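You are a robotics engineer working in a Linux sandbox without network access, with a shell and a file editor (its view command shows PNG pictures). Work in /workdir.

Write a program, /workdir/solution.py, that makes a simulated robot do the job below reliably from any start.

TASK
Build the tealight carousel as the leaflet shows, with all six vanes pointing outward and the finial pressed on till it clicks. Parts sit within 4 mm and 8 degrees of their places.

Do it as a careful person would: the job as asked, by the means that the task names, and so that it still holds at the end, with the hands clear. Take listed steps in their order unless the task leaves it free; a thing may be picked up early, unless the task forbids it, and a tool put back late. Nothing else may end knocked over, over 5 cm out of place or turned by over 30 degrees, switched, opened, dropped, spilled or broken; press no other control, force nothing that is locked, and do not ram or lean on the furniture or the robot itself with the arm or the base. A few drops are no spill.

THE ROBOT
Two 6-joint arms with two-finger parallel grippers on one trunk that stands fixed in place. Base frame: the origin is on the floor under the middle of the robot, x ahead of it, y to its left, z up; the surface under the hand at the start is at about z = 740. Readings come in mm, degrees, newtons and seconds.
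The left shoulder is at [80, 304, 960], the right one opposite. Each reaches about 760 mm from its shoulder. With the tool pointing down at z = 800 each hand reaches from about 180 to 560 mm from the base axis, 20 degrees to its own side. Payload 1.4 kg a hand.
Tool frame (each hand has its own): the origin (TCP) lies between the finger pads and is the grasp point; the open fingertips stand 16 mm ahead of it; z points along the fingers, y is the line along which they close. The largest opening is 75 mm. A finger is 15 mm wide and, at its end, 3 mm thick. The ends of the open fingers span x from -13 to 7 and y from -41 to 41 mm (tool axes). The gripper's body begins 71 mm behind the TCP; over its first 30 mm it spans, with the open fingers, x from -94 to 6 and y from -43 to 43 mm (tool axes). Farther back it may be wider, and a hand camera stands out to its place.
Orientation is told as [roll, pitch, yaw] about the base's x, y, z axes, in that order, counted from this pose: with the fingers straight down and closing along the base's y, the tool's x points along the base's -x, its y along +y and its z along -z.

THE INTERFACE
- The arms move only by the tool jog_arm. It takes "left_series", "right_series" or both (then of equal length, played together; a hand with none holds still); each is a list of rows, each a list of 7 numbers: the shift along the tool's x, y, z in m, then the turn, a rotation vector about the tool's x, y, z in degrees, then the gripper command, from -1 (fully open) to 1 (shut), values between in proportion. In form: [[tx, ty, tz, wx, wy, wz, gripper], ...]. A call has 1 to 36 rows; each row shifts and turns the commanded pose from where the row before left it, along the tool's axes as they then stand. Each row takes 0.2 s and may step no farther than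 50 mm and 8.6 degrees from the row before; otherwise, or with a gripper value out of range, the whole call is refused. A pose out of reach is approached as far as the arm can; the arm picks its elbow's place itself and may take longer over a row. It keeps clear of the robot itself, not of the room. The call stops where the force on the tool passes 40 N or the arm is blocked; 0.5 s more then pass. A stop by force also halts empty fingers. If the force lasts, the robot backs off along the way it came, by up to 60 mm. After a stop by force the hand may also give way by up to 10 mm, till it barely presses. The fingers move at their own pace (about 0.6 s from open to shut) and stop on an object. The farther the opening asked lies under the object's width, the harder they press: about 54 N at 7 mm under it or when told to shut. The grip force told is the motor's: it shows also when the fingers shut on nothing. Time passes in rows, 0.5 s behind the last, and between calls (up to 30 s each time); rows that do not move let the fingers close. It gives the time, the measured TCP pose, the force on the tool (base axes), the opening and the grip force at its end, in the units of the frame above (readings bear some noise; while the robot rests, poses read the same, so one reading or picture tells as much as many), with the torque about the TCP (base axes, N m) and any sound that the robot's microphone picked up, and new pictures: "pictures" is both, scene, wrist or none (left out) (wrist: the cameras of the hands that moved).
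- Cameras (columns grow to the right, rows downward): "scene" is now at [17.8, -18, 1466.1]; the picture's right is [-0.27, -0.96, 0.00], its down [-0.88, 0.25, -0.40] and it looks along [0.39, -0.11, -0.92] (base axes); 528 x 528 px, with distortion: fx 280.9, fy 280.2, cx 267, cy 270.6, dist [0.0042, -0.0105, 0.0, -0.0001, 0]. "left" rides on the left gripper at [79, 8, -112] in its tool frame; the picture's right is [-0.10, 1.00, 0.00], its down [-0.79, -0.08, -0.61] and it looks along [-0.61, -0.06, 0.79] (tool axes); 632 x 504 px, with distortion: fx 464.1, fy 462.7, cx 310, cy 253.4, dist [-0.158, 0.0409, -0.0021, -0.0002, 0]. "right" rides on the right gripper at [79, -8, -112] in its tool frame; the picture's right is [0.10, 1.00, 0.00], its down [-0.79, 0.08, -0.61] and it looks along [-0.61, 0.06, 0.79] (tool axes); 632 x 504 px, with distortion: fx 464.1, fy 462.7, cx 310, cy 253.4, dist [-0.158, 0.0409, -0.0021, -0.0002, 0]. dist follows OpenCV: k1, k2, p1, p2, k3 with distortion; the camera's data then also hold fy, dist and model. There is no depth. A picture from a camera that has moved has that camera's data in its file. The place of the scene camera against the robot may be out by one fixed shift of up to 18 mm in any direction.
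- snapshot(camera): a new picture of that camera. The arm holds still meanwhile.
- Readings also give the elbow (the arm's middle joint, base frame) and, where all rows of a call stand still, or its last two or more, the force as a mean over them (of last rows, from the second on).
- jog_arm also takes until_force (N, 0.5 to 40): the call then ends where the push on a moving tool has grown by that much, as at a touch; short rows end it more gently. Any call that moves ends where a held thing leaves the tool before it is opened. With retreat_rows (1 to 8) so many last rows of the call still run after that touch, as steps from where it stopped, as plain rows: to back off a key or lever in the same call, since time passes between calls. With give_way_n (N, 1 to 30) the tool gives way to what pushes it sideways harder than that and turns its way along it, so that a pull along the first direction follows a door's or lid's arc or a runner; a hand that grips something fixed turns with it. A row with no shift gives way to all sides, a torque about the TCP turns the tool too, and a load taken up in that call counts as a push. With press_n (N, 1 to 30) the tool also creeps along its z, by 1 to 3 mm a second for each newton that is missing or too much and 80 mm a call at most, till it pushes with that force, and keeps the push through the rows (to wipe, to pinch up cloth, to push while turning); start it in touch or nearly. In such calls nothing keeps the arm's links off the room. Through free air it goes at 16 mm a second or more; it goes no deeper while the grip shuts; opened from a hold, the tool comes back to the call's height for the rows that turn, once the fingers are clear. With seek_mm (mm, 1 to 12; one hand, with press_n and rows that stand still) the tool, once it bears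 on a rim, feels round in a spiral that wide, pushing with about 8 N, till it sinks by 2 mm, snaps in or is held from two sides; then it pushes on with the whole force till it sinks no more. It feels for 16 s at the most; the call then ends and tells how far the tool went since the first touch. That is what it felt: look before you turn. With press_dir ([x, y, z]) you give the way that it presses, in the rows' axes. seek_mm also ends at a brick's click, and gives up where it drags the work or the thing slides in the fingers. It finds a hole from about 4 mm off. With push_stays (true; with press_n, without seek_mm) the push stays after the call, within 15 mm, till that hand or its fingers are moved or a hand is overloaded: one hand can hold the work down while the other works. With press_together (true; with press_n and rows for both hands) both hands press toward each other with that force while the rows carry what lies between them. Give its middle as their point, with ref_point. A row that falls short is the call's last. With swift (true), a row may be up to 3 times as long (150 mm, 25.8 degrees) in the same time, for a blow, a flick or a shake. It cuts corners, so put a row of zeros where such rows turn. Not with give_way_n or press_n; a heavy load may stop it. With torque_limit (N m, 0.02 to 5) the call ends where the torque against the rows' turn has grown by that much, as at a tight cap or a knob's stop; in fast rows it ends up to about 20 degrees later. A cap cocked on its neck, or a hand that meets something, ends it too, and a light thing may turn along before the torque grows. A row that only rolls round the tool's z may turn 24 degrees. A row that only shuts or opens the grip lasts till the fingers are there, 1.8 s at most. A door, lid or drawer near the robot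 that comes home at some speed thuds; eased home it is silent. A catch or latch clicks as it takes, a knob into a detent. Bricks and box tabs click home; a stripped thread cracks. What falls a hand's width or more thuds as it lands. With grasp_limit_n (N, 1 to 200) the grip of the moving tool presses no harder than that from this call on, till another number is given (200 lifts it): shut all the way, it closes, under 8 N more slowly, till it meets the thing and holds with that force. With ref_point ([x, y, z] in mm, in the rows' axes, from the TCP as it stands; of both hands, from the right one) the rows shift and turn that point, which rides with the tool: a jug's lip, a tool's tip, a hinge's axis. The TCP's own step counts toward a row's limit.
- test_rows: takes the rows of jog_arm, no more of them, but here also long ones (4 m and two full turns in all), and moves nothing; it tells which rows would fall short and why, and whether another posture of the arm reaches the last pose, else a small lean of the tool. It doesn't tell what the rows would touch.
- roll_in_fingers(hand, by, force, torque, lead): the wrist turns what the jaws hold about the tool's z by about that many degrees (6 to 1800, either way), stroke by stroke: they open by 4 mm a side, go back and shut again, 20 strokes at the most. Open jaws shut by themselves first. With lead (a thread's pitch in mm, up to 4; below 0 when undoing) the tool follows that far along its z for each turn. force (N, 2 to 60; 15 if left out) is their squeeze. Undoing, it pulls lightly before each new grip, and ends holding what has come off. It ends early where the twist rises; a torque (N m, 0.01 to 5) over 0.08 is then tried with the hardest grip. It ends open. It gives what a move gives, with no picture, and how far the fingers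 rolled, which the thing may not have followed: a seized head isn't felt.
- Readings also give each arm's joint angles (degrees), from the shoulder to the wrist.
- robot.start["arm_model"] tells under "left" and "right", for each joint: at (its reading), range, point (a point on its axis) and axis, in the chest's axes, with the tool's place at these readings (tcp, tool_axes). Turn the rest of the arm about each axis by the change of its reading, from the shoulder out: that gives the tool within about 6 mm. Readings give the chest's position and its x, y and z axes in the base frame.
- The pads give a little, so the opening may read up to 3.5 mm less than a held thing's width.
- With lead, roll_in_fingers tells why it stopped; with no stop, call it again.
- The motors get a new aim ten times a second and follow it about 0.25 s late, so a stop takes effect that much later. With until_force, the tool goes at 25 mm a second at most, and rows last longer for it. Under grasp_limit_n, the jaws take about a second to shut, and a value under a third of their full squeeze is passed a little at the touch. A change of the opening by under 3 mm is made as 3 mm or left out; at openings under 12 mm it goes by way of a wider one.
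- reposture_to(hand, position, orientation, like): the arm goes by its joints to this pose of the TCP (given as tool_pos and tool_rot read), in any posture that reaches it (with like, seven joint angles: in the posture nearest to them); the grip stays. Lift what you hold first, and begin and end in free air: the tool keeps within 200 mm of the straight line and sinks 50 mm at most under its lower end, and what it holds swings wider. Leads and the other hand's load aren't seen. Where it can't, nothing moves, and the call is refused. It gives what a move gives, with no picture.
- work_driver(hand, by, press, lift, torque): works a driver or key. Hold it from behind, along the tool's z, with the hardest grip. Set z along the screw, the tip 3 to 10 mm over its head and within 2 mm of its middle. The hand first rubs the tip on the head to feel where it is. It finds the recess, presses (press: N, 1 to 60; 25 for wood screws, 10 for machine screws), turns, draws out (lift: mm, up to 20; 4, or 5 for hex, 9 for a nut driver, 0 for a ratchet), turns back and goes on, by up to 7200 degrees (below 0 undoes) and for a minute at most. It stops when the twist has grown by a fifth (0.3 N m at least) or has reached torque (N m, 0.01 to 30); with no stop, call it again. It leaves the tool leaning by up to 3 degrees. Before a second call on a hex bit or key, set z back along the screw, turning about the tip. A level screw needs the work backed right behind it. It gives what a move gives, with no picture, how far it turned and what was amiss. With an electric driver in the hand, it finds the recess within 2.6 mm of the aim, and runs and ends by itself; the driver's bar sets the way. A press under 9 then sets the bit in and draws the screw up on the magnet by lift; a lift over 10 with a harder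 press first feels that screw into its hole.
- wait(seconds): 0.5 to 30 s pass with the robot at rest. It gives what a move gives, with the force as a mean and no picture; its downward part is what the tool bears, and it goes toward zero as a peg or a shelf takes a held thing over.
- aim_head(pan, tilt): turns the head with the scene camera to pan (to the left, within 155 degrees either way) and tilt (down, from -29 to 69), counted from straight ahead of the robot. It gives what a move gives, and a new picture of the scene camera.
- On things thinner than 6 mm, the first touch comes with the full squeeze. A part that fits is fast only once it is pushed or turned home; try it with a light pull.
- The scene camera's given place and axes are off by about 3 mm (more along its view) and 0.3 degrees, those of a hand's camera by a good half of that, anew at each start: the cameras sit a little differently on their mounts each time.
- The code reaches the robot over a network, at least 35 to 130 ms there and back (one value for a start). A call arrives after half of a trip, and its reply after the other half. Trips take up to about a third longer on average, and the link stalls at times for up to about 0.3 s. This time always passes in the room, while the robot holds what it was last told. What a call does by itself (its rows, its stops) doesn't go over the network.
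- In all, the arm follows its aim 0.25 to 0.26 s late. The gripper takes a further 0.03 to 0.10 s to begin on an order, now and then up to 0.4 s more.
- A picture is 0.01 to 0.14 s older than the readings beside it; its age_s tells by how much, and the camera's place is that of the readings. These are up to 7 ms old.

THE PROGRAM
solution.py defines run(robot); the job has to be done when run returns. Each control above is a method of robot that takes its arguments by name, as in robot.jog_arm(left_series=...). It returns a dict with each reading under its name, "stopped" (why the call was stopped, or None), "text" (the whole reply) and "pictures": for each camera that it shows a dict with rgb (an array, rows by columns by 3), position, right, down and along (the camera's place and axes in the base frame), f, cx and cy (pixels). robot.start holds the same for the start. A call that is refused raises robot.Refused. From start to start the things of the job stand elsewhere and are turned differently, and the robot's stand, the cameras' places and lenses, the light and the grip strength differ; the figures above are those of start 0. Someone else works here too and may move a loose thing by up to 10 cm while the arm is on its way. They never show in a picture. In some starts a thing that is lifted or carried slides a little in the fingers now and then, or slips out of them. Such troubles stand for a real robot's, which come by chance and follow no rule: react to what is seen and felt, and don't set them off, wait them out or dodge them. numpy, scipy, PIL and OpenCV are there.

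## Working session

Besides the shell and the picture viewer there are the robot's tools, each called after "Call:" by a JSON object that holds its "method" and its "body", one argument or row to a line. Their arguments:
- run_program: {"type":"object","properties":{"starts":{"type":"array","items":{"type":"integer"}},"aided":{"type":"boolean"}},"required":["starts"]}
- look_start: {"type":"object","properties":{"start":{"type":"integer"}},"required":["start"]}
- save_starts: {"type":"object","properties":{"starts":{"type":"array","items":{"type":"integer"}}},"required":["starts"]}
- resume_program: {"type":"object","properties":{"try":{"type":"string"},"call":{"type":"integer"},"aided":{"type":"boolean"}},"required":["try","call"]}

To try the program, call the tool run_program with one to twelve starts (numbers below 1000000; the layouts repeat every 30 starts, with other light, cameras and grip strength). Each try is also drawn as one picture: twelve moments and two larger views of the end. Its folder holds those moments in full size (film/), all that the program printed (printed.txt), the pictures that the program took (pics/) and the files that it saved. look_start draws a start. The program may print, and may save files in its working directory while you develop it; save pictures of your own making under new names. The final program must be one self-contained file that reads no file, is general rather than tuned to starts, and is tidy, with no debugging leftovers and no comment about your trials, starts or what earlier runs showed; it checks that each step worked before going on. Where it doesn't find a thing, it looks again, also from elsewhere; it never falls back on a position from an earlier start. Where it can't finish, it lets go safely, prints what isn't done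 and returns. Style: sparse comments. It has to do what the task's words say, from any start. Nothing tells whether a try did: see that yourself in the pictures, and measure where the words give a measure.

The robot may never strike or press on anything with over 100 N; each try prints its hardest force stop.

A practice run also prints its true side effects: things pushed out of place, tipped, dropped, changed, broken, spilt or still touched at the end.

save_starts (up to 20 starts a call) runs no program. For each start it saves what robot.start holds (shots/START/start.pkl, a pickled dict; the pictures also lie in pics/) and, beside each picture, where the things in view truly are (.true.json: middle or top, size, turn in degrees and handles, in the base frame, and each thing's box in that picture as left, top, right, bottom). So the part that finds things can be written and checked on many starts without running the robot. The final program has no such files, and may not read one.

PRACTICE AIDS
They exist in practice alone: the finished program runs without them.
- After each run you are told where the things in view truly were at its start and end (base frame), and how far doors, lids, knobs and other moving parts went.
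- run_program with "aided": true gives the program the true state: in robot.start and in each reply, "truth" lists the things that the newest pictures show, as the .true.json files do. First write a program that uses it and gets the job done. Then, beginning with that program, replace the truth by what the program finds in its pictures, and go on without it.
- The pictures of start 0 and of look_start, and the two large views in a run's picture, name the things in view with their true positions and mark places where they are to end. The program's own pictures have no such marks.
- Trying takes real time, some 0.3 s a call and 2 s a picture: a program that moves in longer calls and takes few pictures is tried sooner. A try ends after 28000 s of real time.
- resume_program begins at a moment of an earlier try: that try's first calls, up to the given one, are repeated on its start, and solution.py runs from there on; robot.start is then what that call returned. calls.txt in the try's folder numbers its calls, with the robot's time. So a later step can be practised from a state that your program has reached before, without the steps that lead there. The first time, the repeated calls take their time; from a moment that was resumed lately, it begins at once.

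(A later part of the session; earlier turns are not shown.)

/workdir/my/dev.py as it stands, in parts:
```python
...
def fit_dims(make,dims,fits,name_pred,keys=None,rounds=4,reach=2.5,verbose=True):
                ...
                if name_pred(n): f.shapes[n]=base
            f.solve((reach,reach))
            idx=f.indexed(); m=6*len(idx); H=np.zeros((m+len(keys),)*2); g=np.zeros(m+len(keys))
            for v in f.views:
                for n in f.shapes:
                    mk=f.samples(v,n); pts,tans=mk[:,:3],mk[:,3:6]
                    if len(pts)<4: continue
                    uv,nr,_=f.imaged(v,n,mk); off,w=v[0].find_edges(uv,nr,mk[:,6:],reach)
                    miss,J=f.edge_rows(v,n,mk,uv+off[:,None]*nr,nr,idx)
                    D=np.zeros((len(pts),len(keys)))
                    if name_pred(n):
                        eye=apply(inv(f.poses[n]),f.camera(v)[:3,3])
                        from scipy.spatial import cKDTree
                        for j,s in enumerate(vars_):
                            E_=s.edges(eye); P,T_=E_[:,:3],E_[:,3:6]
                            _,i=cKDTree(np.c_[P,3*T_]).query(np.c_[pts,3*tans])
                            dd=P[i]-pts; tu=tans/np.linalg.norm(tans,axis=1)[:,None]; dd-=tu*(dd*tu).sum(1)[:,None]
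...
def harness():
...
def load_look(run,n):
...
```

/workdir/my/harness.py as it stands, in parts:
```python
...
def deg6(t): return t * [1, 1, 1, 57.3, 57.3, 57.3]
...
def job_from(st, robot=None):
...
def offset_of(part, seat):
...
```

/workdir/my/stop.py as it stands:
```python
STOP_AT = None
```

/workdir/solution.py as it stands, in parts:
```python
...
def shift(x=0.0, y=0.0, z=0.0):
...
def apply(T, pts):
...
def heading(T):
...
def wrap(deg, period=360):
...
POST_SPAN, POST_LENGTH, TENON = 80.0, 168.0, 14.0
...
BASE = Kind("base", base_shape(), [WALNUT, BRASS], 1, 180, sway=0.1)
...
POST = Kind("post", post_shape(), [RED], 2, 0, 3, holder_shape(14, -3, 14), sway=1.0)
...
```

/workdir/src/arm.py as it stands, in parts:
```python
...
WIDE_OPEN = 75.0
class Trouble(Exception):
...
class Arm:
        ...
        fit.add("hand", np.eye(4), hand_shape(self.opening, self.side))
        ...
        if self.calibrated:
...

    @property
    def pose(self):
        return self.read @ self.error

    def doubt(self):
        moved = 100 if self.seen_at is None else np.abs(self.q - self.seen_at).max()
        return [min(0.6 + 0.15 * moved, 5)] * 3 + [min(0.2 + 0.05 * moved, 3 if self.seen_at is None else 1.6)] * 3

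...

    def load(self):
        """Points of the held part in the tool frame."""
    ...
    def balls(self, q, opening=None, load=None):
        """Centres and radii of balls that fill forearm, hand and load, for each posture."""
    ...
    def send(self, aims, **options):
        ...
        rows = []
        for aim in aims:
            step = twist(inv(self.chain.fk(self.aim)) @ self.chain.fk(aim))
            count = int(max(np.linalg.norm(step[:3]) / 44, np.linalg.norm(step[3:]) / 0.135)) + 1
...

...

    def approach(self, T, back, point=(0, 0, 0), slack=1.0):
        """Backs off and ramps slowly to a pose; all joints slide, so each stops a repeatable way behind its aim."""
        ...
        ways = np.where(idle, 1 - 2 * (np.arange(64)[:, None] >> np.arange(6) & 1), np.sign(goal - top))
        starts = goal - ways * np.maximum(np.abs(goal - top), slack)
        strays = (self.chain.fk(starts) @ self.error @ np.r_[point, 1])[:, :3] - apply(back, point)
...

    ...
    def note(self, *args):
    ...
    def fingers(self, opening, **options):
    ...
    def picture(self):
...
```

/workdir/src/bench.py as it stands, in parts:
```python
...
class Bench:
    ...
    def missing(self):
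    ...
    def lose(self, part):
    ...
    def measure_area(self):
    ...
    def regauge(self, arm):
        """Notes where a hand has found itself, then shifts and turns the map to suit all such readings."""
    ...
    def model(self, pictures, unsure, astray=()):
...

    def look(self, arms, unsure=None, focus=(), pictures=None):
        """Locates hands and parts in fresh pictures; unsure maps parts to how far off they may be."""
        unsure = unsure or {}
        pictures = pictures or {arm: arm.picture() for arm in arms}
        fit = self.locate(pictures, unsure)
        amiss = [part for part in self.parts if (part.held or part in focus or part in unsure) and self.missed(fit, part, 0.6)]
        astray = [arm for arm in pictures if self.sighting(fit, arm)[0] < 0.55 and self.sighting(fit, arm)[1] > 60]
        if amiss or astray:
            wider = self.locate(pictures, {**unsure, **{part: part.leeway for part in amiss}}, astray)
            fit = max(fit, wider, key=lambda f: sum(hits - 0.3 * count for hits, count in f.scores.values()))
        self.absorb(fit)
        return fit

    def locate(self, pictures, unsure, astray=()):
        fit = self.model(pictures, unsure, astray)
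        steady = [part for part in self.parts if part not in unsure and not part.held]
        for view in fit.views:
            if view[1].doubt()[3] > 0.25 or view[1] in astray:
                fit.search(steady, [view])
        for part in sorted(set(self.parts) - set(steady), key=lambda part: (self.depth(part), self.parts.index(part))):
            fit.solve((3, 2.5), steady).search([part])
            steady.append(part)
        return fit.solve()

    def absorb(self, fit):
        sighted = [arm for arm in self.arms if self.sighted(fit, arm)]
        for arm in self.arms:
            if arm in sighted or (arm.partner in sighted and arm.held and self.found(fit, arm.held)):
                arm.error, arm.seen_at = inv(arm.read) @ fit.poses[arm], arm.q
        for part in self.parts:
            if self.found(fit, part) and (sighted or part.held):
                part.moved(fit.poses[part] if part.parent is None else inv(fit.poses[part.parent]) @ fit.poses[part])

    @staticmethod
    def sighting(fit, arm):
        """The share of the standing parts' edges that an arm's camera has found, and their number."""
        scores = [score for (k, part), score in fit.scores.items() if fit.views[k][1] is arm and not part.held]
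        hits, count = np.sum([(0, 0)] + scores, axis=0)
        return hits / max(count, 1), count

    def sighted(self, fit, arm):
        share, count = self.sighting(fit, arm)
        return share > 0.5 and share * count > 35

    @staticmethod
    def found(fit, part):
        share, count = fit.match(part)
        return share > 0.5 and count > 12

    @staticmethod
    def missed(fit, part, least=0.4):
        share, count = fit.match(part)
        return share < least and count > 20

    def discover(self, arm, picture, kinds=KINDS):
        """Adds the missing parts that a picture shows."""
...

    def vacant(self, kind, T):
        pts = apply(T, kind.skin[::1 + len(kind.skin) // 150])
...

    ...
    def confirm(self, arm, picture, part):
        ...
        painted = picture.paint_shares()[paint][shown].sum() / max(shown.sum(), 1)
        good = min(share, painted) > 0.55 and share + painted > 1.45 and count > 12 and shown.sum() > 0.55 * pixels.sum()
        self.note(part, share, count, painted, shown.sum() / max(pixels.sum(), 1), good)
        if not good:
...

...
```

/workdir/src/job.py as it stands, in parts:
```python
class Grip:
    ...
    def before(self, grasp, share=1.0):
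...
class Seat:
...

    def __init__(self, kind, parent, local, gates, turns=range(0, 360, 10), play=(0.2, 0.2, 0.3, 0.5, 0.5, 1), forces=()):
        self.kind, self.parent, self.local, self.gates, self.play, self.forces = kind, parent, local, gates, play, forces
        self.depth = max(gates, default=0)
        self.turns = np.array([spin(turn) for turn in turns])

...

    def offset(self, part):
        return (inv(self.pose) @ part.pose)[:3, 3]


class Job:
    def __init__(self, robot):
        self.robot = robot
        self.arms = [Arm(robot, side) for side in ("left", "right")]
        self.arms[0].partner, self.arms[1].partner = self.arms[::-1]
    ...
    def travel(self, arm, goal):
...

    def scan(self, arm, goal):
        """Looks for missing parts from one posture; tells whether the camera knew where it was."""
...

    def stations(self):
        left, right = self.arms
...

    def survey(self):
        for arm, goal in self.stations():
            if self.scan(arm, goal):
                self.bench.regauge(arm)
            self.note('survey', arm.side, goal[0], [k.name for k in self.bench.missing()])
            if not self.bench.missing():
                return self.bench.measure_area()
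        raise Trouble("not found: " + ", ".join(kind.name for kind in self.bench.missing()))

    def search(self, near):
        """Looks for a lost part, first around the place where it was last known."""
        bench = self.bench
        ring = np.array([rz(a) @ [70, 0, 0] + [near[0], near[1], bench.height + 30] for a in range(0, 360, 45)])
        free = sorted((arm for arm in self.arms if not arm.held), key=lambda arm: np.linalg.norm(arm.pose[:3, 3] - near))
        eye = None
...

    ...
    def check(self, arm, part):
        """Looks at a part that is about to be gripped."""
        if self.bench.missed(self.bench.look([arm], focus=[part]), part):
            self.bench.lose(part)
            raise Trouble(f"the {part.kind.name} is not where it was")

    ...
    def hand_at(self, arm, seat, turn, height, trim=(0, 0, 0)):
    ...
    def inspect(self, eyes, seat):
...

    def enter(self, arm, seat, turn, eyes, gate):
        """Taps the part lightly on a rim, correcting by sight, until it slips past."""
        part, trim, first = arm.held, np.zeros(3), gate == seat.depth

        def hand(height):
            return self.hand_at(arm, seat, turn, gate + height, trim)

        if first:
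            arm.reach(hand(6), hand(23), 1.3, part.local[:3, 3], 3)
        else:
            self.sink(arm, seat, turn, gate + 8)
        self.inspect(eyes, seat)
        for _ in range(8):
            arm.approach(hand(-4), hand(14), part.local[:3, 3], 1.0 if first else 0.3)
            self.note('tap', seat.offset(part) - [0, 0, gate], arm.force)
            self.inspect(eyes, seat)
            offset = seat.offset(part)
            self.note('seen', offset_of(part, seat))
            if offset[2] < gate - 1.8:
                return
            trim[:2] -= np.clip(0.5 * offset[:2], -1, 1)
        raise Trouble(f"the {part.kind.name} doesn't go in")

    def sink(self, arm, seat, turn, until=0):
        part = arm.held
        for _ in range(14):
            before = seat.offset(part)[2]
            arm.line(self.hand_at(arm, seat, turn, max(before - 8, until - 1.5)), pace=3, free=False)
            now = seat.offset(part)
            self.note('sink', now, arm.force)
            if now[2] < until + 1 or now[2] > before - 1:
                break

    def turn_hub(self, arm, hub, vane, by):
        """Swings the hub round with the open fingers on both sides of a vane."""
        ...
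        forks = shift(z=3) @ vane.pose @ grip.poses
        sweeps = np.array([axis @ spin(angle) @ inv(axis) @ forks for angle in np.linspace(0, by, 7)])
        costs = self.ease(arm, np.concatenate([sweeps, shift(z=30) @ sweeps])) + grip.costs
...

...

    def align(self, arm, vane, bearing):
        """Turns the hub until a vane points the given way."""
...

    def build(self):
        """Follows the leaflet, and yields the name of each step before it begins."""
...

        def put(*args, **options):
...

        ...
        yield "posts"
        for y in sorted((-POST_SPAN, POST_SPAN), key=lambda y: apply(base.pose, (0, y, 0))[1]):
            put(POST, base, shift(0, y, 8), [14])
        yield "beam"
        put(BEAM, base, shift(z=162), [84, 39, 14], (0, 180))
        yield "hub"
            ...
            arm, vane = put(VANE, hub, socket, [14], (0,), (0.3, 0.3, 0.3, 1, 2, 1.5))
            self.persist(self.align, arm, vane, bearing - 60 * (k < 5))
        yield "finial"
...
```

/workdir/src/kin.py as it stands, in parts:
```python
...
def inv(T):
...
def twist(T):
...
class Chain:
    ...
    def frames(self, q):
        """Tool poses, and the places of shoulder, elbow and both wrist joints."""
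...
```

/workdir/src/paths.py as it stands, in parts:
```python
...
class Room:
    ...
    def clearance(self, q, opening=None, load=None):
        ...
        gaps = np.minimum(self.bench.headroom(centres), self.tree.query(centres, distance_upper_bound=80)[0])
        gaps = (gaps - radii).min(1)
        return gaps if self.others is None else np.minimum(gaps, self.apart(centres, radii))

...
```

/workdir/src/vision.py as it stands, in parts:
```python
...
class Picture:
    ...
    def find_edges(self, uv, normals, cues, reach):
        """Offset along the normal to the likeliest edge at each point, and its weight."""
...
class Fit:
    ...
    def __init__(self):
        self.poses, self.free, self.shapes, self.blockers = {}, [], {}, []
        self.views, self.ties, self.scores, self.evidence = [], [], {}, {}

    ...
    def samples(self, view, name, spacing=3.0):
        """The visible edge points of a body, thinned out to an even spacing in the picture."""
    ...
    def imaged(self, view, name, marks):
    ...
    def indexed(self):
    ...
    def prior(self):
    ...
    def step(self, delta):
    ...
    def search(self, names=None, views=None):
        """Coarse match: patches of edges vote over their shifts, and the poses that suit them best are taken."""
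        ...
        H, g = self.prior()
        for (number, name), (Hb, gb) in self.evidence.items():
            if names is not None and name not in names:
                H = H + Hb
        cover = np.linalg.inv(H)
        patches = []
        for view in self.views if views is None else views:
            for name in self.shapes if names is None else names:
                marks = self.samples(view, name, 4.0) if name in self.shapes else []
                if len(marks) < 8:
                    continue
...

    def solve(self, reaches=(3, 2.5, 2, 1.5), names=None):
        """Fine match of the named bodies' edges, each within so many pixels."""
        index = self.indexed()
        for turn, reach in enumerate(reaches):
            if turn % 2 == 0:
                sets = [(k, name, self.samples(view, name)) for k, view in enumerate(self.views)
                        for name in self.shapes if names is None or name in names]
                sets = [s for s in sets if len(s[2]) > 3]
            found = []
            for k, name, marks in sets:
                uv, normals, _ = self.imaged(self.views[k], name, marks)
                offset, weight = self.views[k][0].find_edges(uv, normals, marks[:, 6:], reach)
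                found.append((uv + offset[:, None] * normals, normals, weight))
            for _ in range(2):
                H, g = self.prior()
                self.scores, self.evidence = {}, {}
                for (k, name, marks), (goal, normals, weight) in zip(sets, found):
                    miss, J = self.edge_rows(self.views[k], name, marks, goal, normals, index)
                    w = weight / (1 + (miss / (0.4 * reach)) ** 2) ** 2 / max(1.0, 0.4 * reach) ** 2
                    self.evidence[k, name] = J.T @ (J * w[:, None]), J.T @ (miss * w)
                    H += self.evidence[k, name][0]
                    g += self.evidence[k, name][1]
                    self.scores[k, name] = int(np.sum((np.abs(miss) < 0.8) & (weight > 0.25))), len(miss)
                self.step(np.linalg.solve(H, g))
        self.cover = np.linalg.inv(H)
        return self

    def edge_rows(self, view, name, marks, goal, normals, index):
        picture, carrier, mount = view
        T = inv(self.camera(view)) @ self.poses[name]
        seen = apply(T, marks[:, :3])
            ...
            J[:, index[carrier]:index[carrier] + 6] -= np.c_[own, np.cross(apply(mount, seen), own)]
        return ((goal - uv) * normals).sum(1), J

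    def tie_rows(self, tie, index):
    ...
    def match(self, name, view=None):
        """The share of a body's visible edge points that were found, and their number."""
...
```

```bash
cd /workdir && cat > /tmp/t.py <<'EOF'
exec(open('/workdir/my/dev.py').read()); harness()
job=job_from(pickle.load(open('runs/017_start9/state_236.pkl','rb'))); l,r=job.arms
print(l.q, l.read[:3,3], (l.read@l.mount)[:3,3], l.chain.frames(l.q)[1], l.opening)
c,rad=l.balls(l.q); c=c[0]; k=np.argsort(c[:,0]-rad)[:4]; print(c[k],rad[k])
print(job.bench.lost_at)
job=job_from(pickle.load(open('runs/017_start19/state_472.pkl','rb'))); l,r=job.arms; print(r.q,l.q)
EOF
python3 /tmp/t.py; grep "text 472" runs/017_start19/out.txt; python3 - <<'EOF'
import cv2,numpy as np,glob
f=sorted(glob.glob('/workdir/runs/017_start9/film/*'));print(f[-3:])
EOF
```

```text
[-16.28 -31.12 148.73  28.81  87.52 -14.36] [276.  233.1 901.5] [147.54 251.38 949.63] [[[  79.29  294.4   960.  ]
  [ -51.67  332.64 1186.05]
  [ 183.42  263.99 1125.58]
  [ 222.62  252.54 1063.94]]] 75.1
[[ -51.67  332.64 1186.05]
 [  -4.65  318.91 1173.95]
 [  42.36  305.18 1161.86]
 [  89.38  291.45 1149.77]] [46. 46. 46. 46.]
[403.09 239.4  748.96]
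[ 30.67  48.1   33.37  86.95  80.66 -59.72] [-47.69   4.63  70.55  67.22  80.06 -13.39]
  text 472 right hand out of reach, approached as far as the arm can: row 11 (row 11: joint 4 at its end (1 is at the shoulder); short by 3.0 mm and 0.0 degrees)
['/workdir/runs/017_start9/film/09_390s.png', '/workdir/runs/017_start9/film/10_464s.png', '/workdir/runs/017_start9/film/11_548s.png']
```

```bash
cd /workdir && python3 - <<'EOF'
p='/workdir/src/vision.py'; s=open(p).read()
s=s.replace("self.views, self.ties, self.scores, self.evidence = [], [], {}, {}","self.views, self.ties, self.muted = [], [], []\n        self.scores, self.evidence, self.grounds = {}, {}, {}")
s=s.replace('''        for (number, name), (Hb, gb) in self.evidence.items():
            if names is not None and name not in names:
                H = H + Hb
''','''        views = self.views if views is None else views
        names = self.shapes if names is None else names
        H += sum(known for (k, name), known in self.evidence.items() if name not in names or self.views[k] not in views)
''')
s=s.replace('''        for view in self.views if views is None else views:
            for name in self.shapes if names is None else names:
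                marks = self.samples(view, name, 4.0) if name in self.shapes else []
''','''        for view in views:
            for name in names:
                marks = self.samples(view, name, 4.0)
''')
a=s.index("    def solve(self"); b=s.index("    def edge_rows(self")
s=s[:a]+'''    def solve(self, reaches=(3, 2.5, 2, 1.5), names=None):
        """Fine match of the named bodies' edges, each within so many pixels; bodies that don't match lose their say."""
        index = self.indexed()
        for turn, reach in enumerate(reaches):
            if turn % 2 == 0:
                sets = [(k, name, self.samples(view, name)) for k, view in enumerate(self.views)
                        for name in self.shapes if (names is None or name in names) and (view, name) not in self.muted]
                sets = [s for s in sets if len(s[2]) > 3]
            found = []
            for k, name, marks in sets:
                uv, normals, _ = self.imaged(self.views[k], name, marks)
                offset, weight = self.views[k][0].find_edges(uv, normals, marks[:, 6:], reach)
                share = np.mean((np.abs(offset) < 1.2) & (weight > 0.25))
                found.append((uv + offset[:, None] * normals, normals, weight, np.clip(5 * share - 1.5, 0, 1) if reach <= 2 else 1))
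            for _ in range(2):
                H, g = self.prior()
                self.scores, self.evidence, self.grounds = {}, {}, {}
                for (k, name, marks), (goal, normals, weight, say) in zip(sets, found):
                    miss, J, slope = self.edge_rows(self.views[k], name, marks, goal, normals, index)
                    w = say * weight / (1 + (miss / (0.4 * reach)) ** 2) ** 2 / max(1.0, 0.4 * reach) ** 2
                    self.evidence[k, name] = J.T @ (J * w[:, None])
                    H += self.evidence[k, name]
                    g += J.T @ (miss * w)
                    hit = (np.abs(miss) < 0.8) & (weight > 0.25)
                    self.scores[k, name] = int(hit.sum()), len(miss)
                    self.grounds[k, name] = np.array([slope[hit].T @ slope[hit], slope.T @ slope])
                self.step(np.linalg.solve(H, g))
        return self

'''+s[b:]
s=s.replace("        return ((goal - uv) * normals).sum(1), J\n","        return ((goal - uv) * normals).sum(1), J, grad @ T[:3, :3] / np.linalg.norm(grad, axis=1, keepdims=True)\n")
s=s.replace('''        return hits / max(count, 1), count


def adjoint''','''        return hits / max(count, 1), count

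    def firmness(self, name):
        """The share of found edge points among those that pin a body down, in its worst direction."""
        hits, every = np.sum([np.array([np.eye(3)] * 2)] + [g for (k, n), g in self.grounds.items() if n == name], axis=0)
        return np.linalg.eigvals(np.linalg.solve(every, hits)).real.min()


def adjoint''')
open(p,'w').write(s)

p='/workdir/src/bench.py'; s=open(p).read()
a=s.index("    def look(self"); b=s.index("    def absorb(self")
s=s[:a]+'''    def look(self, arms, unsure=None, focus=(), pictures=None):
        """Locates hands and parts in fresh pictures; unsure maps parts to how far off they may be."""
        unsure = unsure or {}
        pictures = pictures or {arm: arm.picture() for arm in arms}
        fits = [self.locate(pictures, unsure)]
        amiss = [part for part in self.parts if (part.held or part in focus or part in unsure) and self.missed(fits[0], part, 0.72)]
        astray = [arm for arm in pictures if self.sighting(fits[0], arm)[0] < 0.65 and self.sighting(fits[0], arm)[1] > 30]
        if amiss or astray:
            fits.append(self.locate(pictures, {**unsure, **{part: part.leeway for part in amiss}}, astray))
            if len(pictures) > 1:
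                fits.append(self.locate(pictures, unsure, astray, late=[arm for arm in pictures if arm.held]))
        merits = [sum(hits - 0.3 * count for hits, count in fit.scores.values()) for fit in fits]
        merits[0] += 5 + 0.02 * abs(merits[0])
        fit = fits[np.argmax(merits)]
        self.absorb(fit)
        return fit

    def locate(self, pictures, unsure, astray=(), late=()):
        """Fits the hands to the standing parts, then the unsure parts; the late hands are placed by their load first."""
        fit = self.model(pictures, unsure, astray)
        steady = [part for part in self.parts if part not in unsure and not part.held]
        doubted = [view for view in fit.views if view[1].doubt()[3] > 0.25 or view[1] in astray]
        fit.muted = [(view, part) for view in fit.views if view[1] in late for part in steady]
        for view in doubted:
            if view[1] not in late:
                fit.search(steady, [view])
        known = list(steady)
        for part in sorted((part for part in self.parts if part not in steady), key=self.depth):
            fit.solve((3, 2.5), known).search([part])
            known.append(part)
        if fit.muted:
            fit.solve()
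            fit.muted = []
            fit.search(steady, [view for view in fit.views if view[1] in late])
        return fit.solve()

'''+s[b:]
open(p,'w').write(s)
EOF
sed -i 's/miss,J=f.edge_rows/miss,J,_=f.edge_rows/' my/dev.py
cat > my/stats.py <<'EOF'
exec(open('/workdir/my/dev.py').read()); harness()
import collections
run=sys.argv[1]; ns=sorted(int(f.split('_')[-1][:-4]) for f in glob.glob(W+f'runs/{run}/look_*.pkl'))
D=collections.defaultdict(list)
for n in ns[int(sys.argv[2]):int(sys.argv[3]):int(sys.argv[4])]:
    job,k=load_look(run,n); b=job.bench; fit=b.look(**k)
    for p in b.parts:
        sh,c=fit.match(p)
        if c>30: D[p.kind.name,'held' if p.held else 'seated' if p.seated else 'focus' if p in k['focus'] else 'loose'].append((sh,fit.firmness(p)))
for key in sorted(D):
    a=np.array(D[key]); print(f'{key[0]:10}{key[1]:7}{len(a):4} share',np.percentile(a[:,0],[0,10,50]),'firm',np.percentile(a[:,1],[0,10,50]))
EOF
(python3 my/stats.py 017_start0 0 140 2 > /tmp/s0.txt &  python3 my/stats.py 017_start19 60 90 1 > /tmp/s19.txt; wait); cat /tmp/s0.txt; grep -E "beam|hub" /tmp/s19.txt; cat > my/relook.py <<'EOF'
exec(open('/workdir/my/dev.py').read()); harness()
run=sys.argv[1]
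for n in sys.argv[2:]:
    job,k=load_look(run,int(n)); b=job.bench; before={a:a.pose for a in job.arms}; t0=time.time(); fit=b.look(**k)
    print(n,*[f'{a.side[0]} {b.sighting(fit,a)[0]:.2f}/{b.sighting(fit,a)[1]} {deg6(twist(inv(before[a])@a.pose)).round(1)}' for a in k['arms']],*[f'{p.kind.name} {fit.match(p)[0]:.2f}/{fit.match(p)[1]}/{fit.firmness(p):.2f}' for p in b.parts if p.held or p in k['focus'] or p in k['unsure']],f'{time.time()-t0:.1f}s')
EOF
python3 my/relook.py 017_start9 164 167 170 173
```

```text
base      focus    18 share [0.83 0.84 0.88] firm [0.77 0.78 0.82]
base      loose    18 share [0.83 0.85 0.9 ] firm [0.71 0.77 0.82]
beam      focus     1 share [0.9 0.9 0.9] firm [0.65 0.65 0.65]
beam      held      5 share [0.87 0.89 0.92] firm [0.6  0.65 0.78]
beam      loose    16 share [0.74 0.84 0.9 ] firm [0.63 0.72 0.85]
beam      seated   16 share [0.76 0.78 0.86] firm [0.62 0.68 0.74]
finial    loose     9 share [0.97 0.97 0.98] firm [0.94 0.95 0.97]
hub       focus     2 share [0.94 0.94 0.95] firm [0.88 0.88 0.91]
hub       held      2 share [0.91 0.91 0.91] firm [0.85 0.85 0.85]
hub       loose    25 share [0.84 0.92 0.95] firm [0.72 0.81 0.92]
hub       seated   14 share [0.91 0.91 0.92] firm [0.87 0.87 0.88]
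post      focus     3 share [0.88 0.88 0.88] firm [0.78 0.78 0.8 ]
post      held      5 share [0.87 0.87 0.9 ] firm [0.81 0.81 0.82]
post      loose    17 share [0.51 0.73 0.84] firm [0.47 0.63 0.78]
post      seated   21 share [0.82 0.89 0.93] firm [0.7 0.8 0.9]
tealight  focus     8 share [0.   0.44 0.69] firm [0.01 0.35 0.59]
tealight  held      9 share [0.66 0.68 0.82] firm [0.3  0.44 0.62]
tealight  loose    16 share [0.65 0.69 0.78] firm [0.56 0.6  0.71]
tealight  seated   59 share [0.69 0.77 0.87] firm [0.32 0.42 0.73]
turntable focus     2 share [0.94 0.95 0.96] firm [0.65 0.68 0.81]
turntable held      2 share [0.93 0.93 0.94] firm [0.9  0.9  0.91]
turntable loose    11 share [0.95 0.95 0.98] firm [0.71 0.94 0.96]
turntable seated   23 share [0.71 0.75 0.84] firm [0.49 0.54 0.69]
vane      focus     2 share [0.76 0.77 0.77] firm [0.68 0.68 0.69]
vane      held      6 share [0.65 0.67 0.84] firm [0.57 0.6  0.72]
vane      loose   189 share [0.48 0.74 0.85] firm [0.24 0.59 0.75]
vane      seated   16 share [0.61 0.72 0.81] firm [0.47 0.64 0.72]
beam      focus     4 share [0.55 0.55 0.58] firm [0.03 0.04 0.07]
beam      held     15 share [0.19 0.28 0.42] firm [0.03 0.04 0.05]
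beam      loose     9 share [0.34 0.37 0.53] firm [0.05 0.06 0.08]
hub       loose    14 share [0.   0.07 0.18] firm [0.01 0.05 0.16]
164 r 1.00/8 [-3.1  0.  -2.8  0.4 -1.   0.1] l 0.80/1194 [ 2.5 -0.5  0.9  1.2  1.7 -0.9] base 0.78/449/0.71 turntable 0.87/579/0.81 2.4s
167 r 0.28/58 [ 1.8 -4.4 -0.   1.4 -2.  -0.9] l 0.79/993 [-0.  -0.   0.   0.1 -0.1 -0. ] base 0.80/457/0.73 turntable 0.72/576/0.64 1.3s
170 r 0.35/257 [ 0.2  1.7 -0.3  0.8  0.2 -1.2] l 0.79/960 [ 0.  -0.1 -0.   0.1  0.1  0. ] base 0.72/447/0.47 turntable 0.75/632/0.63 1.4s
173 r 0.29/266 [ 0.7 -0.1  0.2 -0.8  1.1  1.2] l 0.80/964 [ 1.2 -1.2 -1.  -0.3 -0.1 -0.1] base 0.69/418/0.54 turntable 0.81/598/0.67 2.2s
```

```bash
cd /workdir && python3 - <<'EOF'
p='/workdir/src/bench.py'; s=open(p).read()
s=s.replace("        return share > 0.5 and count > 12\n","        return share > 0.55 and count > 12 and fit.firmness(part) > 0.22\n")
s=s.replace("        return share < least and count > 20\n","        return count > 20 and (share < least or fit.firmness(part) < 0.4 * least)\n")
s=s.replace("good = min(share, painted) > 0.55 and share + painted > 1.45 and count > 12 and shown.sum() > 0.55 * pixels.sum()",
 "good = self.found(fit, part) and fit.firmness(part) > 0.4 and min(painted, shown.sum() / (pixels.sum() + 1)) > 0.55")
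s=s.replace("self.note(part, share, count, painted,","self.note(part, share, count, fit.firmness(part), painted,")
s=s.replace('''    def vacant(self''','''    def refind(self, fit):
        """Looks in the same pictures for the loose parts that a fit has missed."""
        for picture, arm, _ in fit.views:
            for part in [part for part in self.parts if part.loose and self.missed(fit, part, 0.3) and self.sighted(fit, arm)]:
                self.parts.remove(part)
                self.discover(arm, picture, [part.kind])
                if part.kind in self.missing():
                    self.parts.append(part)

    def vacant(self''')
s=s.replace('''    @property
    def leeway''','''    @property
    def loose(self):
        return self.parent is None and self.kind is not BASE

    @property
    def leeway''')
s=s.replace("return share > 0.5 and share * count > 35","return share > 0.55 and share * count > 35")
open(p,'w').write(s)

p='/workdir/src/paths.py'; s=open(p).read()
s=s.replace('''        gaps = (gaps - radii).min(1)
        return gaps if''','''        shoulder = self.arm.chain.frames(q)[1][:, :1]
        gaps = np.minimum(gaps, np.linalg.norm(centres - shoulder, axis=2) - 62)
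        gaps = (gaps - radii).min(1)
        return gaps if''')
open(p,'w').write(s)

p='/workdir/src/arm.py'; s=open(p).read()
s=s.replace("        for aim in aims:\n            step =","        for aim in np.clip(aims, self.chain.low + 0.5, self.chain.high - 0.5):\n            step =")
s=s.replace("def approach(self, T, back, point=(0, 0, 0), slack=1.0):","def approach(self, T, back, point=(0, 0, 0)):").replace("np.abs(goal - top), slack)","np.abs(goal - top), 1.0)")
open(p,'w').write(s)

p='/workdir/src/job.py'; s=open(p).read()
a=s.index("    def scan(self"); b=s.index("    def stations(self")
s=s[:a]+'''    def scan(self, arm, goal, doubtful=()):
        """Looks for missing parts from one posture, and returns the known ones that it saw; doubtful ones may be dropped."""
        bench = self.bench
        if arm.opening < WIDE_OPEN - 3:
            arm.fingers(WIDE_OPEN)
        self.travel(arm, goal)
        fit = bench.look([arm], focus=doubtful)
        if bench.parts and not bench.sighted(fit, arm):
            return []
        seen = [part for part in bench.parts if bench.found(fit, part)]
        for part in doubtful:
            if bench.missed(fit, part) and part.loose:
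                bench.lose(part)
        bench.discover(arm, fit.views[0][0])
        return seen or bench.parts[:1]

'''+s[b:]
a=s.index("    def survey(self"); b=s.index("    def search(self")
s=s[:a]+'''    def survey(self):
        """Looks over the bench with both hands until every part has been seen from two places."""
        bench, sure = self.bench, set()
        for number, (arm, goal) in enumerate(self.stations()):
            seen = self.scan(arm, goal, [part for part in bench.parts if part not in sure])
            if seen:
                sure.update(seen)
                bench.regauge(arm)
            self.note('survey', arm.side, goal[0], [k.name for k in self.bench.missing()], [p.kind.name for p in bench.parts if p not in sure])
            if not bench.missing() and (sure.issuperset(bench.parts) or number > 12):
                return bench.measure_area()
        raise Trouble("not found: " + ", ".join(kind.name for kind in bench.missing()))

'''+s[b:]
s=s.replace('''        if self.bench.missed(self.bench.look([arm], focus=[part]), part):
            self.bench.lose(part)
            raise''','''        fit = self.bench.look([arm], focus=[part])
        self.bench.refind(fit)
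        if part in self.bench.parts and self.bench.missed(fit, part):
            self.bench.lose(part)
        if part not in self.bench.parts:
            raise''')
a=s.index("    def enter(self"); b=s.index("    def sink(self")
s=s[:a]+'''    def enter(self, arm, seat, turn, eyes, gate):
        """Taps the part lightly on a rim, correcting by sight, until it slips past."""
        part, trim = arm.held, np.zeros(3)

        def hand(height):
            return self.hand_at(arm, seat, turn, gate + height, trim + seat.middle(gate))

        def seen():
            self.inspect(eyes, seat)
            self.note('seen', gate, offset_of(part, seat), seat.middle(gate))
            return seat.offset(part) - seat.middle(gate) - [0, 0, gate]

        if gate < seat.depth:
            self.sink(arm, seat, turn, gate + 7, seat.middle(gate))
            if np.linalg.norm(seen()[:2]) < 1.2:
                self.sink(arm, seat, turn, gate - 4, seat.middle(gate))
                if seen()[2] < -2.6:
                    return
        for attempt in range(9):
            if attempt % 3 == 0:
                trim[:] = 0
                arm.reach(hand(6), hand(23), 1.3, part.local[:3, 3], 3)
                self.inspect(eyes, seat)
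            arm.approach(hand(-4.5), hand(14), part.local[:3, 3])
            self.note('tap', seat.offset(part) - [0, 0, gate], arm.force)
            offset = seen()
            if offset[2] < -2.4:
                return
            trim[:2] -= np.clip(0.5 * offset[:2], -1, 1)
        raise Trouble(f"the {part.kind.name} doesn't go in")

'''+s[b:]
s=s.replace("def sink(self, arm, seat, turn, until=0):","def sink(self, arm, seat, turn, until=0, trim=(0, 0, 0)):").replace("max(before - 8, until - 1.5)), pace=3","max(before - 8, until - 1.5), trim), pace=3")
s=s.replace('''forces=()):
        self.kind, self.parent, self.local, self.gates, self.play, self.forces = kind, parent, local, gates, play, forces
''','''forces=(), guides=None):
        self.kind, self.parent, self.local, self.gates = kind, parent, local, gates
        self.play, self.forces, self.guides = play, forces, guides or {}
''')
s=s.replace('''    def offset(self, part):
        return (inv(self.pose) @ part.pose)[:3, 3]
''','''    def offset(self, part):
        return (inv(self.pose) @ part.pose)[:3, 3]

    def middle(self, gate):
        """How far the parts that have to pass through at this height stand off their places."""
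        places = [apply(inv(self.local) @ part.local @ inv(part.rest) @ self.local, (0, 0, gate)) for part in self.guides.get(gate, ())]
        return np.mean(places or [np.zeros(3)], axis=0) * [1, 1, 0]
''')
s=s.replace('''        for y in sorted((-POST_SPAN, POST_SPAN), key=lambda y: apply(base.pose, (0, y, 0))[1]):
            put(POST, base, shift(0, y, 8), [14])
''','''        sides = sorted((-POST_SPAN, POST_SPAN), key=lambda y: apply(base.pose, (0, y, 0))[1])
        posts = [put(POST, base, shift(0, y, 8), [14])[1] for y in sides]
''')
s=s.replace("[84, 39, 14], (0, 180))","[84, 38.5, 14], (0, 180), guides={84: [turntable], 38.5: [turntable], 14: posts})")
s=s.replace("for angle in np.linspace(0, by, 7)])","for angle in np.linspace(0, by + math.copysign(6.5, by), 7)])")
a=s.index("    def align(self"); b=s.index("    def build(self")
s=s[:a]+'''    def align(self, arm, vane, bearing, tolerance):
        """Turns the hub until a vane points the given way."""
        for _ in range(3):
            by = wrap(bearing - heading(vane.pose))
            self.note('HUB', by)
            if abs(by) < tolerance:
                return
            self.turn_hub(arm, vane.parent, vane, by)
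        if abs(wrap(bearing - heading(vane.pose))) > 12:
            raise Trouble("the hub doesn't turn")

'''+s[b:]
s=s.replace("bearing - 60 * (k < 5))","*((bearing - 60, 9) if k < 5 else (bearing, 4)))")
open(p,'w').write(s)
EOF
my/b.sh my/harness.py my/stop.py my/full.py; python3 -c "exec(open('solution.py').read())"
```

```text
(no output)
```

Call:
{"method": "run_program", "body": {
  "starts": [39,49,50,4,7,13],
  "aided": true
}}

```text
start 39: the program ran to its end; ended at 1286 s after 570 calls; force stops 0; side effects: none; picture: runs/018_start39/film.png
truly, at the start (base frame, mm): carousel base middle [517.0, -186.0, 763.0], turned -89.0 degrees; tree turntable middle [533.0, 144.0, 871.0], turned -89.0 degrees; tealight middle [375.0, -23.0, 757.0], turned -89.0 degrees; tealight middle [374.0, 49.0, 757.0], turned -89.0 degrees; tealight middle [447.0, -22.0, 757.0], turned -89.0 degrees; tealight middle [446.0, 50.0, 757.0], turned -89.0 degrees; turned post middle [379.0, 122.0, 836.0], turned -89.0 degrees; turned post middle [378.0, 182.0, 836.0], turned -89.0 degrees; top beam middle [645.0, -445.0, 765.0], turned -89.0 degrees; spoked hub middle [565.0, 9.0, 767.0], turned -79.0 degrees; fan vane middle [405.0, -368.0, 769.0], turned 1.0 degrees; fan vane middle [406.0, -448.0, 769.0], turned 1.0 degrees; fan vane middle [407.0, -528.0, 769.0], turned 1.0 degrees; fan vane middle [530.0, -366.0, 769.0], turned 1.0 degrees; fan vane middle [531.0, -446.0, 769.0], turned 1.0 degrees; fan vane middle [532.0, -526.0, 769.0], turned 1.0 degrees
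truly, at the end (base frame, mm): carousel base middle [517.0, -186.0, 763.0], turned -89.0 degrees; tree turntable middle [516.0, -184.0, 876.0], turned -153.0 degrees; tealight middle [583.0, -130.0, 779.0], turned -123.0 degrees; tealight middle [583.0, -241.0, 779.0], turned -95.0 degrees; tealight middle [450.0, -131.0, 779.0], turned -91.0 degrees; tealight middle [451.0, -242.0, 779.0], turned -114.0 degrees; turned post middle [496.0, -27.0, 768.0], turned 28.0 degrees; turned post middle [521.0, -264.0, 841.0], turned -142.0 degrees; top beam middle [516.0, -183.0, 916.0], turned -90.0 degrees; spoked hub middle [565.0, 9.0, 767.0], turned -79.0 degrees; fan vane middle [405.0, -368.0, 769.0], turned 1.0 degrees; fan vane middle [406.0, -448.0, 769.0], turned 1.0 degrees; fan vane middle [407.0, -528.0, 769.0], turned 1.0 degrees; fan vane middle [530.0, -366.0, 769.0], turned 1.0 degrees; fan vane middle [531.0, -446.0, 769.0], turned 1.0 degrees; fan vane middle [532.0, -526.0, 769.0], turned 1.0 degrees
TROUBLE 279 the beam has left its seat
TROUBLE 329 the left arm was stopped: out of reach
TROUBLE 393 not found again: beam
TROUBLE 442 the left arm was stopped: out of reach
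TROUBLE 506 not found again: beam
TROUBLE 570 not found again: beam
FAILED beam not found again: beam

start 49: the program ran to its end; ended at 973 s after 419 calls; force stops 0; side effects: none; picture: runs/018_start49/film.png
truly, at the start (base frame, mm): carousel base middle [470.0, -43.0, 763.0], turned -89.0 degrees; tree turntable middle [484.0, 288.0, 871.0], turned -89.0 degrees; tealight middle [327.0, 120.0, 757.0], turned -89.0 degrees; tealight middle [326.0, 192.0, 757.0], turned -89.0 degrees; tealight middle [399.0, 121.0, 757.0], turned -89.0 degrees; tealight middle [398.0, 193.0, 757.0], turned -89.0 degrees; turned post middle [329.0, 265.0, 836.0], turned -89.0 degrees; turned post middle [328.0, 325.0, 836.0], turned -89.0 degrees; top beam middle [600.0, -300.0, 765.0], turned -89.0 degrees; spoked hub middle [516.0, 153.0, 767.0], turned -79.0 degrees; fan vane middle [360.0, -225.0, 769.0], turned 1.0 degrees; fan vane middle [361.0, -305.0, 769.0], turned 1.0 degrees; fan vane middle [363.0, -385.0, 769.0], turned 1.0 degrees; fan vane middle [485.0, -223.0, 769.0], turned 1.0 degrees; fan vane middle [486.0, -303.0, 769.0], turned 1.0 degrees; fan vane middle [488.0, -382.0, 769.0], turned 1.0 degrees
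truly, at the end (base frame, mm): carousel base middle [470.0, -43.0, 763.0], turned -89.0 degrees; tree turntable middle [470.0, -43.0, 876.0], turned -151.0 degrees; tealight middle [535.0, 15.0, 779.0], turned -59.0 degrees; tealight middle [537.0, -98.0, 779.0], turned -126.0 degrees; tealight middle [404.0, 12.0, 779.0], turned -99.0 degrees; tealight middle [404.0, -100.0, 779.0], turned -120.0 degrees; turned post middle [469.0, 37.0, 841.0], turned -107.0 degrees; turned post middle [472.0, -123.0, 841.0], turned -148.0 degrees; top beam middle [470.0, -42.0, 917.0], turned -89.0 degrees; spoked hub middle [470.0, -43.0, 967.0], turned -89.0 degrees; fan vane middle [360.0, -225.0, 769.0], turned 1.0 degrees; fan vane middle [532.0, -6.0, 965.0], turned 31.0 degrees; fan vane middle [363.0, -385.0, 769.0], turned 1.0 degrees; fan vane middle [485.0, -223.0, 769.0], turned 1.0 degrees; fan vane middle [486.0, -302.0, 769.0], turned 1.0 degrees; fan vane middle [488.0, -382.0, 769.0], turned 1.0 degrees
TROUBLE 322 the hub doesn't go home
TROUBLE 357 the fingers missed the vane
TROUBLE 372 the fingers missed the vane
TROUBLE 419 the hub can't be turned from here
TROUBLE 419 the hub can't be turned from here
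TROUBLE 419 the hub can't be turned from here
TROUBLE 419 the hub can't be turned from here
TROUBLE 419 the hub can't be turned from here
TROUBLE 419 the hub can't be turned from here
FAILED vanes the hub can't be turned from here

start 50: the program ran to its end; ended at 2288 s after 847 calls; force stops 0; side effects: carousel finial is still touched; picture: runs/018_start50/film.png
truly, at the start (base frame, mm): carousel base middle [411.0, -176.0, 763.0], turned -90.0 degrees; tree turntable middle [431.0, 154.0, 871.0], turned -90.0 degrees; tealight middle [271.0, -12.0, 757.0], turned -90.0 degrees; tealight middle [271.0, 60.0, 757.0], turned -90.0 degrees; tealight middle [343.0, -12.0, 757.0], turned -90.0 degrees; tealight middle [343.0, 60.0, 757.0], turned -90.0 degrees; turned post middle [276.0, 133.0, 836.0], turned -90.0 degrees; turned post middle [276.0, 193.0, 836.0], turned -90.0 degrees; top beam middle [537.0, -436.0, 765.0], turned -90.0 degrees; spoked hub middle [461.0, 19.0, 767.0], turned -80.0 degrees; fan vane middle [298.0, -357.0, 769.0], turned 0.0 degrees; fan vane middle [298.0, -437.0, 769.0], turned 0.0 degrees; fan vane middle [299.0, -517.0, 769.0], turned 0.0 degrees; fan vane middle [423.0, -356.0, 769.0], turned 0.0 degrees; fan vane middle [423.0, -436.0, 769.0], turned 0.0 degrees; fan vane middle [424.0, -516.0, 769.0], turned 0.0 degrees
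truly, at the end (base frame, mm): carousel base middle [412.0, -176.0, 763.0], turned -90.0 degrees; tree turntable middle [415.0, -175.0, 876.0], turned -105.0 degrees; tealight middle [477.0, -233.0, 779.0], turned -137.0 degrees; tealight middle [478.0, -121.0, 779.0], turned -82.0 degrees; turned post middle [413.0, -256.0, 841.0], turned -136.0 degrees; turned post middle [413.0, -96.0, 841.0], turned -136.0 degrees; top beam middle [415.0, -175.0, 917.0], turned -90.0 degrees; spoked hub middle [417.0, -174.0, 967.0], turned -44.0 degrees; fan vane middle [364.0, -124.0, 968.0], turned 136.0 degrees; fan vane middle [434.0, -104.0, 966.0], turned 76.0 degrees; fan vane middle [347.0, -195.0, 969.0], turned -164.0 degrees; fan vane middle [469.0, -225.0, 966.0], turned -44.0 degrees; fan vane middle [486.0, -154.0, 965.0], turned 16.0 degrees; fan vane middle [399.0, -245.0, 968.0], turned -104.0 degrees; finial middle [420.0, -173.0, 1011.0], turned -95.0 degrees; carousel board middle [401.0, -176.0, 753.0], turned -90.0 degrees
TROUBLE 25 the right arm was stopped: out of reach
TROUBLE 81 the right arm was stopped: out of reach
TROUBLE 87 the right arm was stopped: out of reach
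TROUBLE 604 the hub is not where it was
TROUBLE 608 the hub is not where it was
TROUBLE 612 the hub is not where it was
TROUBLE 651 the finial is not where it was
TROUBLE 674 the turntable is not where it was
TROUBLE 711 the finial doesn't go home
TROUBLE 754 the finial doesn't go in
TROUBLE 799 the finial doesn't go in
TROUBLE 847 the finial doesn't go in
FAILED finial the finial doesn't go in

start 4: the program ran to its end; ended at 872 s after 361 calls; force stops 0; side effects: carousel yoke is still touched; carousel table does not stay where it was left; picture: runs/018_start4/film.png
truly, at the start (base frame, mm): carousel base middle [464.0, -127.0, 763.0], turned -89.0 degrees; tree turntable middle [480.0, 204.0, 871.0], turned -89.0 degrees; tealight middle [322.0, 37.0, 757.0], turned -89.0 degrees; tealight middle [321.0, 109.0, 757.0], turned -89.0 degrees; tealight middle [394.0, 38.0, 757.0], turned -89.0 degrees; tealight middle [393.0, 110.0, 757.0], turned -89.0 degrees; turned post middle [325.0, 182.0, 836.0], turned -89.0 degrees; turned post middle [324.0, 242.0, 836.0], turned -89.0 degrees; top beam middle [592.0, -385.0, 765.0], turned -89.0 degrees; spoked hub middle [511.0, 69.0, 767.0], turned -79.0 degrees; fan vane middle [353.0, -308.0, 769.0], turned 1.0 degrees; fan vane middle [354.0, -388.0, 769.0], turned 1.0 degrees; fan vane middle [355.0, -468.0, 769.0], turned 1.0 degrees; fan vane middle [478.0, -306.0, 769.0], turned 1.0 degrees; fan vane middle [479.0, -386.0, 769.0], turned 1.0 degrees; fan vane middle [480.0, -466.0, 769.0], turned 1.0 degrees
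truly, at the end (base frame, mm): carousel base middle [464.0, -127.0, 763.0], turned -89.0 degrees; tree turntable middle [474.0, -125.0, 877.0], turned -88.0 degrees; tealight middle [531.0, -182.0, 779.0], turned -87.0 degrees; tealight middle [397.0, -71.0, 779.0], turned -96.0 degrees; tealight middle [400.0, -183.0, 779.0], turned -118.0 degrees; turned post middle [464.0, -47.0, 841.0], turned -121.0 degrees; turned post middle [466.0, -207.0, 841.0], turned -136.0 degrees; top beam middle [490.0, -120.0, 1002.0], turned -88.0 degrees; spoked hub middle [511.0, 69.0, 767.0], turned -79.0 degrees; fan vane middle [353.0, -308.0, 769.0], turned 1.0 degrees; fan vane middle [354.0, -388.0, 769.0], turned 1.0 degrees; fan vane middle [355.0, -468.0, 769.0], turned 1.0 degrees; fan vane middle [478.0, -306.0, 769.0], turned 1.0 degrees; fan vane middle [479.0, -386.0, 769.0], turned 1.0 degrees; fan vane middle [480.0, -466.0, 769.0], turned 1.0 degrees; finial middle [581.0, 145.0, 764.0], turned -89.0 degrees
TROUBLE 53 the tealight is not where it was
TROUBLE 78 the tealight doesn't go home
TROUBLE 293 the hand doesn't get to the beam
TROUBLE 356 the beam doesn't go home
TROUBLE 361 its seat is out of reach
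TROUBLE 361 its seat is out of reach
TROUBLE 361 its seat is out of reach
TROUBLE 361 its seat is out of reach
FAILED beam its seat is out of reach

start 7: the program ran to its end; ended at 1306 s after 505 calls; force stops 0; side effects: none; picture: runs/018_start7/film.png
truly, at the start (base frame, mm): carousel base middle [460.0, -205.0, 763.0], turned -90.0 degrees; tree turntable middle [480.0, 125.0, 871.0], turned -90.0 degrees; tealight middle [320.0, -40.0, 757.0], turned -90.0 degrees; tealight middle [320.0, 32.0, 757.0], turned -90.0 degrees; tealight middle [392.0, -40.0, 757.0], turned -90.0 degrees; tealight middle [392.0, 32.0, 757.0], turned -90.0 degrees; turned post middle [325.0, 105.0, 836.0], turned -90.0 degrees; turned post middle [325.0, 165.0, 836.0], turned -90.0 degrees; top beam middle [585.0, -465.0, 765.0], turned -90.0 degrees; spoked hub middle [510.0, -10.0, 767.0], turned -80.0 degrees; fan vane middle [346.0, -385.0, 769.0], turned 0.0 degrees; fan vane middle [346.0, -465.0, 769.0], turned 0.0 degrees; fan vane middle [346.0, -545.0, 769.0], turned 0.0 degrees; fan vane middle [471.0, -385.0, 769.0], turned 0.0 degrees; fan vane middle [471.0, -465.0, 769.0], turned 0.0 degrees; fan vane middle [471.0, -545.0, 769.0], turned 0.0 degrees
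truly, at the end (base frame, mm): carousel base middle [460.0, -205.0, 763.0], turned -90.0 degrees; tree turntable middle [460.0, -206.0, 876.0], turned -150.0 degrees; tealight middle [527.0, -262.0, 779.0], turned -152.0 degrees; tealight middle [525.0, -148.0, 779.0], turned -93.0 degrees; tealight middle [394.0, -149.0, 779.0], turned -118.0 degrees; tealight middle [395.0, -262.0, 779.0], turned -126.0 degrees; turned post middle [460.0, -285.0, 841.0], turned -145.0 degrees; turned post middle [460.0, -125.0, 841.0], turned -127.0 degrees; top beam middle [460.0, -206.0, 917.0], turned -90.0 degrees; spoked hub middle [460.0, -206.0, 967.0], turned -155.0 degrees; fan vane middle [346.0, -385.0, 769.0], turned 0.0 degrees; fan vane middle [519.0, -248.0, 965.0], turned -35.0 degrees; fan vane middle [346.0, -545.0, 769.0], turned 0.0 degrees; fan vane middle [471.0, -385.0, 769.0], turned 0.0 degrees; fan vane middle [471.0, -465.0, 769.0], turned 0.0 degrees; fan vane middle [471.0, -545.0, 769.0], turned 0.0 degrees
TROUBLE 60 the tealight is not where it was
TROUBLE 342 the fingers missed the vane
TROUBLE 405 the hand doesn't get to the vane
TROUBLE 425 the hand doesn't get to the vane
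TROUBLE 445 the hand doesn't get to the vane
TROUBLE 465 the hand doesn't get to the vane
TROUBLE 485 the hand doesn't get to the vane
TROUBLE 505 the hand doesn't get to the vane
FAILED vanes the hand doesn't get to the vane

start 13: the program ran to its end; ended at 1651 s after 659 calls; force stops 0; side effects: carousel vane5 is still touched; picture: runs/018_start13/film.png
truly, at the start (base frame, mm): carousel base middle [513.0, -204.0, 763.0], turned -90.0 degrees; tree turntable middle [535.0, 126.0, 871.0], turned -90.0 degrees; tealight middle [374.0, -38.0, 757.0], turned -90.0 degrees; tealight middle [374.0, 34.0, 757.0], turned -90.0 degrees; tealight middle [446.0, -39.0, 757.0], turned -90.0 degrees; tealight middle [446.0, 33.0, 757.0], turned -90.0 degrees; turned post middle [380.0, 107.0, 836.0], turned -90.0 degrees; turned post middle [380.0, 167.0, 836.0], turned -90.0 degrees; top beam middle [637.0, -464.0, 765.0], turned -90.0 degrees; spoked hub middle [564.0, -9.0, 767.0], turned -80.0 degrees; fan vane middle [399.0, -383.0, 769.0], turned 0.0 degrees; fan vane middle [399.0, -463.0, 769.0], turned 0.0 degrees; fan vane middle [399.0, -543.0, 769.0], turned 0.0 degrees; fan vane middle [524.0, -384.0, 769.0], turned 0.0 degrees; fan vane middle [524.0, -464.0, 769.0], turned 0.0 degrees; fan vane middle [524.0, -544.0, 769.0], turned 0.0 degrees
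truly, at the end (base frame, mm): carousel base middle [514.0, -204.0, 763.0], turned -90.0 degrees; tree turntable middle [506.0, -209.0, 876.0], turned -158.0 degrees; tealight middle [581.0, -147.0, 779.0], turned -119.0 degrees; tealight middle [448.0, -148.0, 779.0], turned -101.0 degrees; turned post middle [509.0, -287.0, 841.0], turned -134.0 degrees; turned post middle [509.0, -127.0, 841.0], turned -134.0 degrees; top beam middle [505.0, -210.0, 917.0], turned -89.0 degrees; spoked hub middle [500.0, -214.0, 967.0], turned -1.0 degrees; fan vane middle [428.0, -213.0, 961.0], turned 179.0 degrees; fan vane middle [464.0, -276.0, 961.0], turned -120.0 degrees; fan vane middle [464.0, -151.0, 968.0], turned 119.0 degrees; fan vane middle [524.0, -384.0, 769.0], turned 0.0 degrees; fan vane middle [581.0, -181.0, 1011.0], turned 27.0 degrees; fan vane middle [536.0, -277.0, 967.0], turned -60.0 degrees; finial middle [634.0, 66.0, 764.0], turned -90.0 degrees; carousel board middle [503.0, -204.0, 753.0], turned -90.0 degrees
TROUBLE 396 the fingers missed the vane
TROUBLE 462 the fingers missed the vane
TROUBLE 521 the hub is not where it was
TROUBLE 540 the vane doesn't go home
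TROUBLE 638 the hub is not where it was
TROUBLE 643 the hub is not where it was
TROUBLE 647 the hub is not where it was
TROUBLE 651 the hub is not where it was
TROUBLE 656 the hub is not where it was
TROUBLE 659 the hub is not where it was
FAILED vanes the hub is not where it was
```

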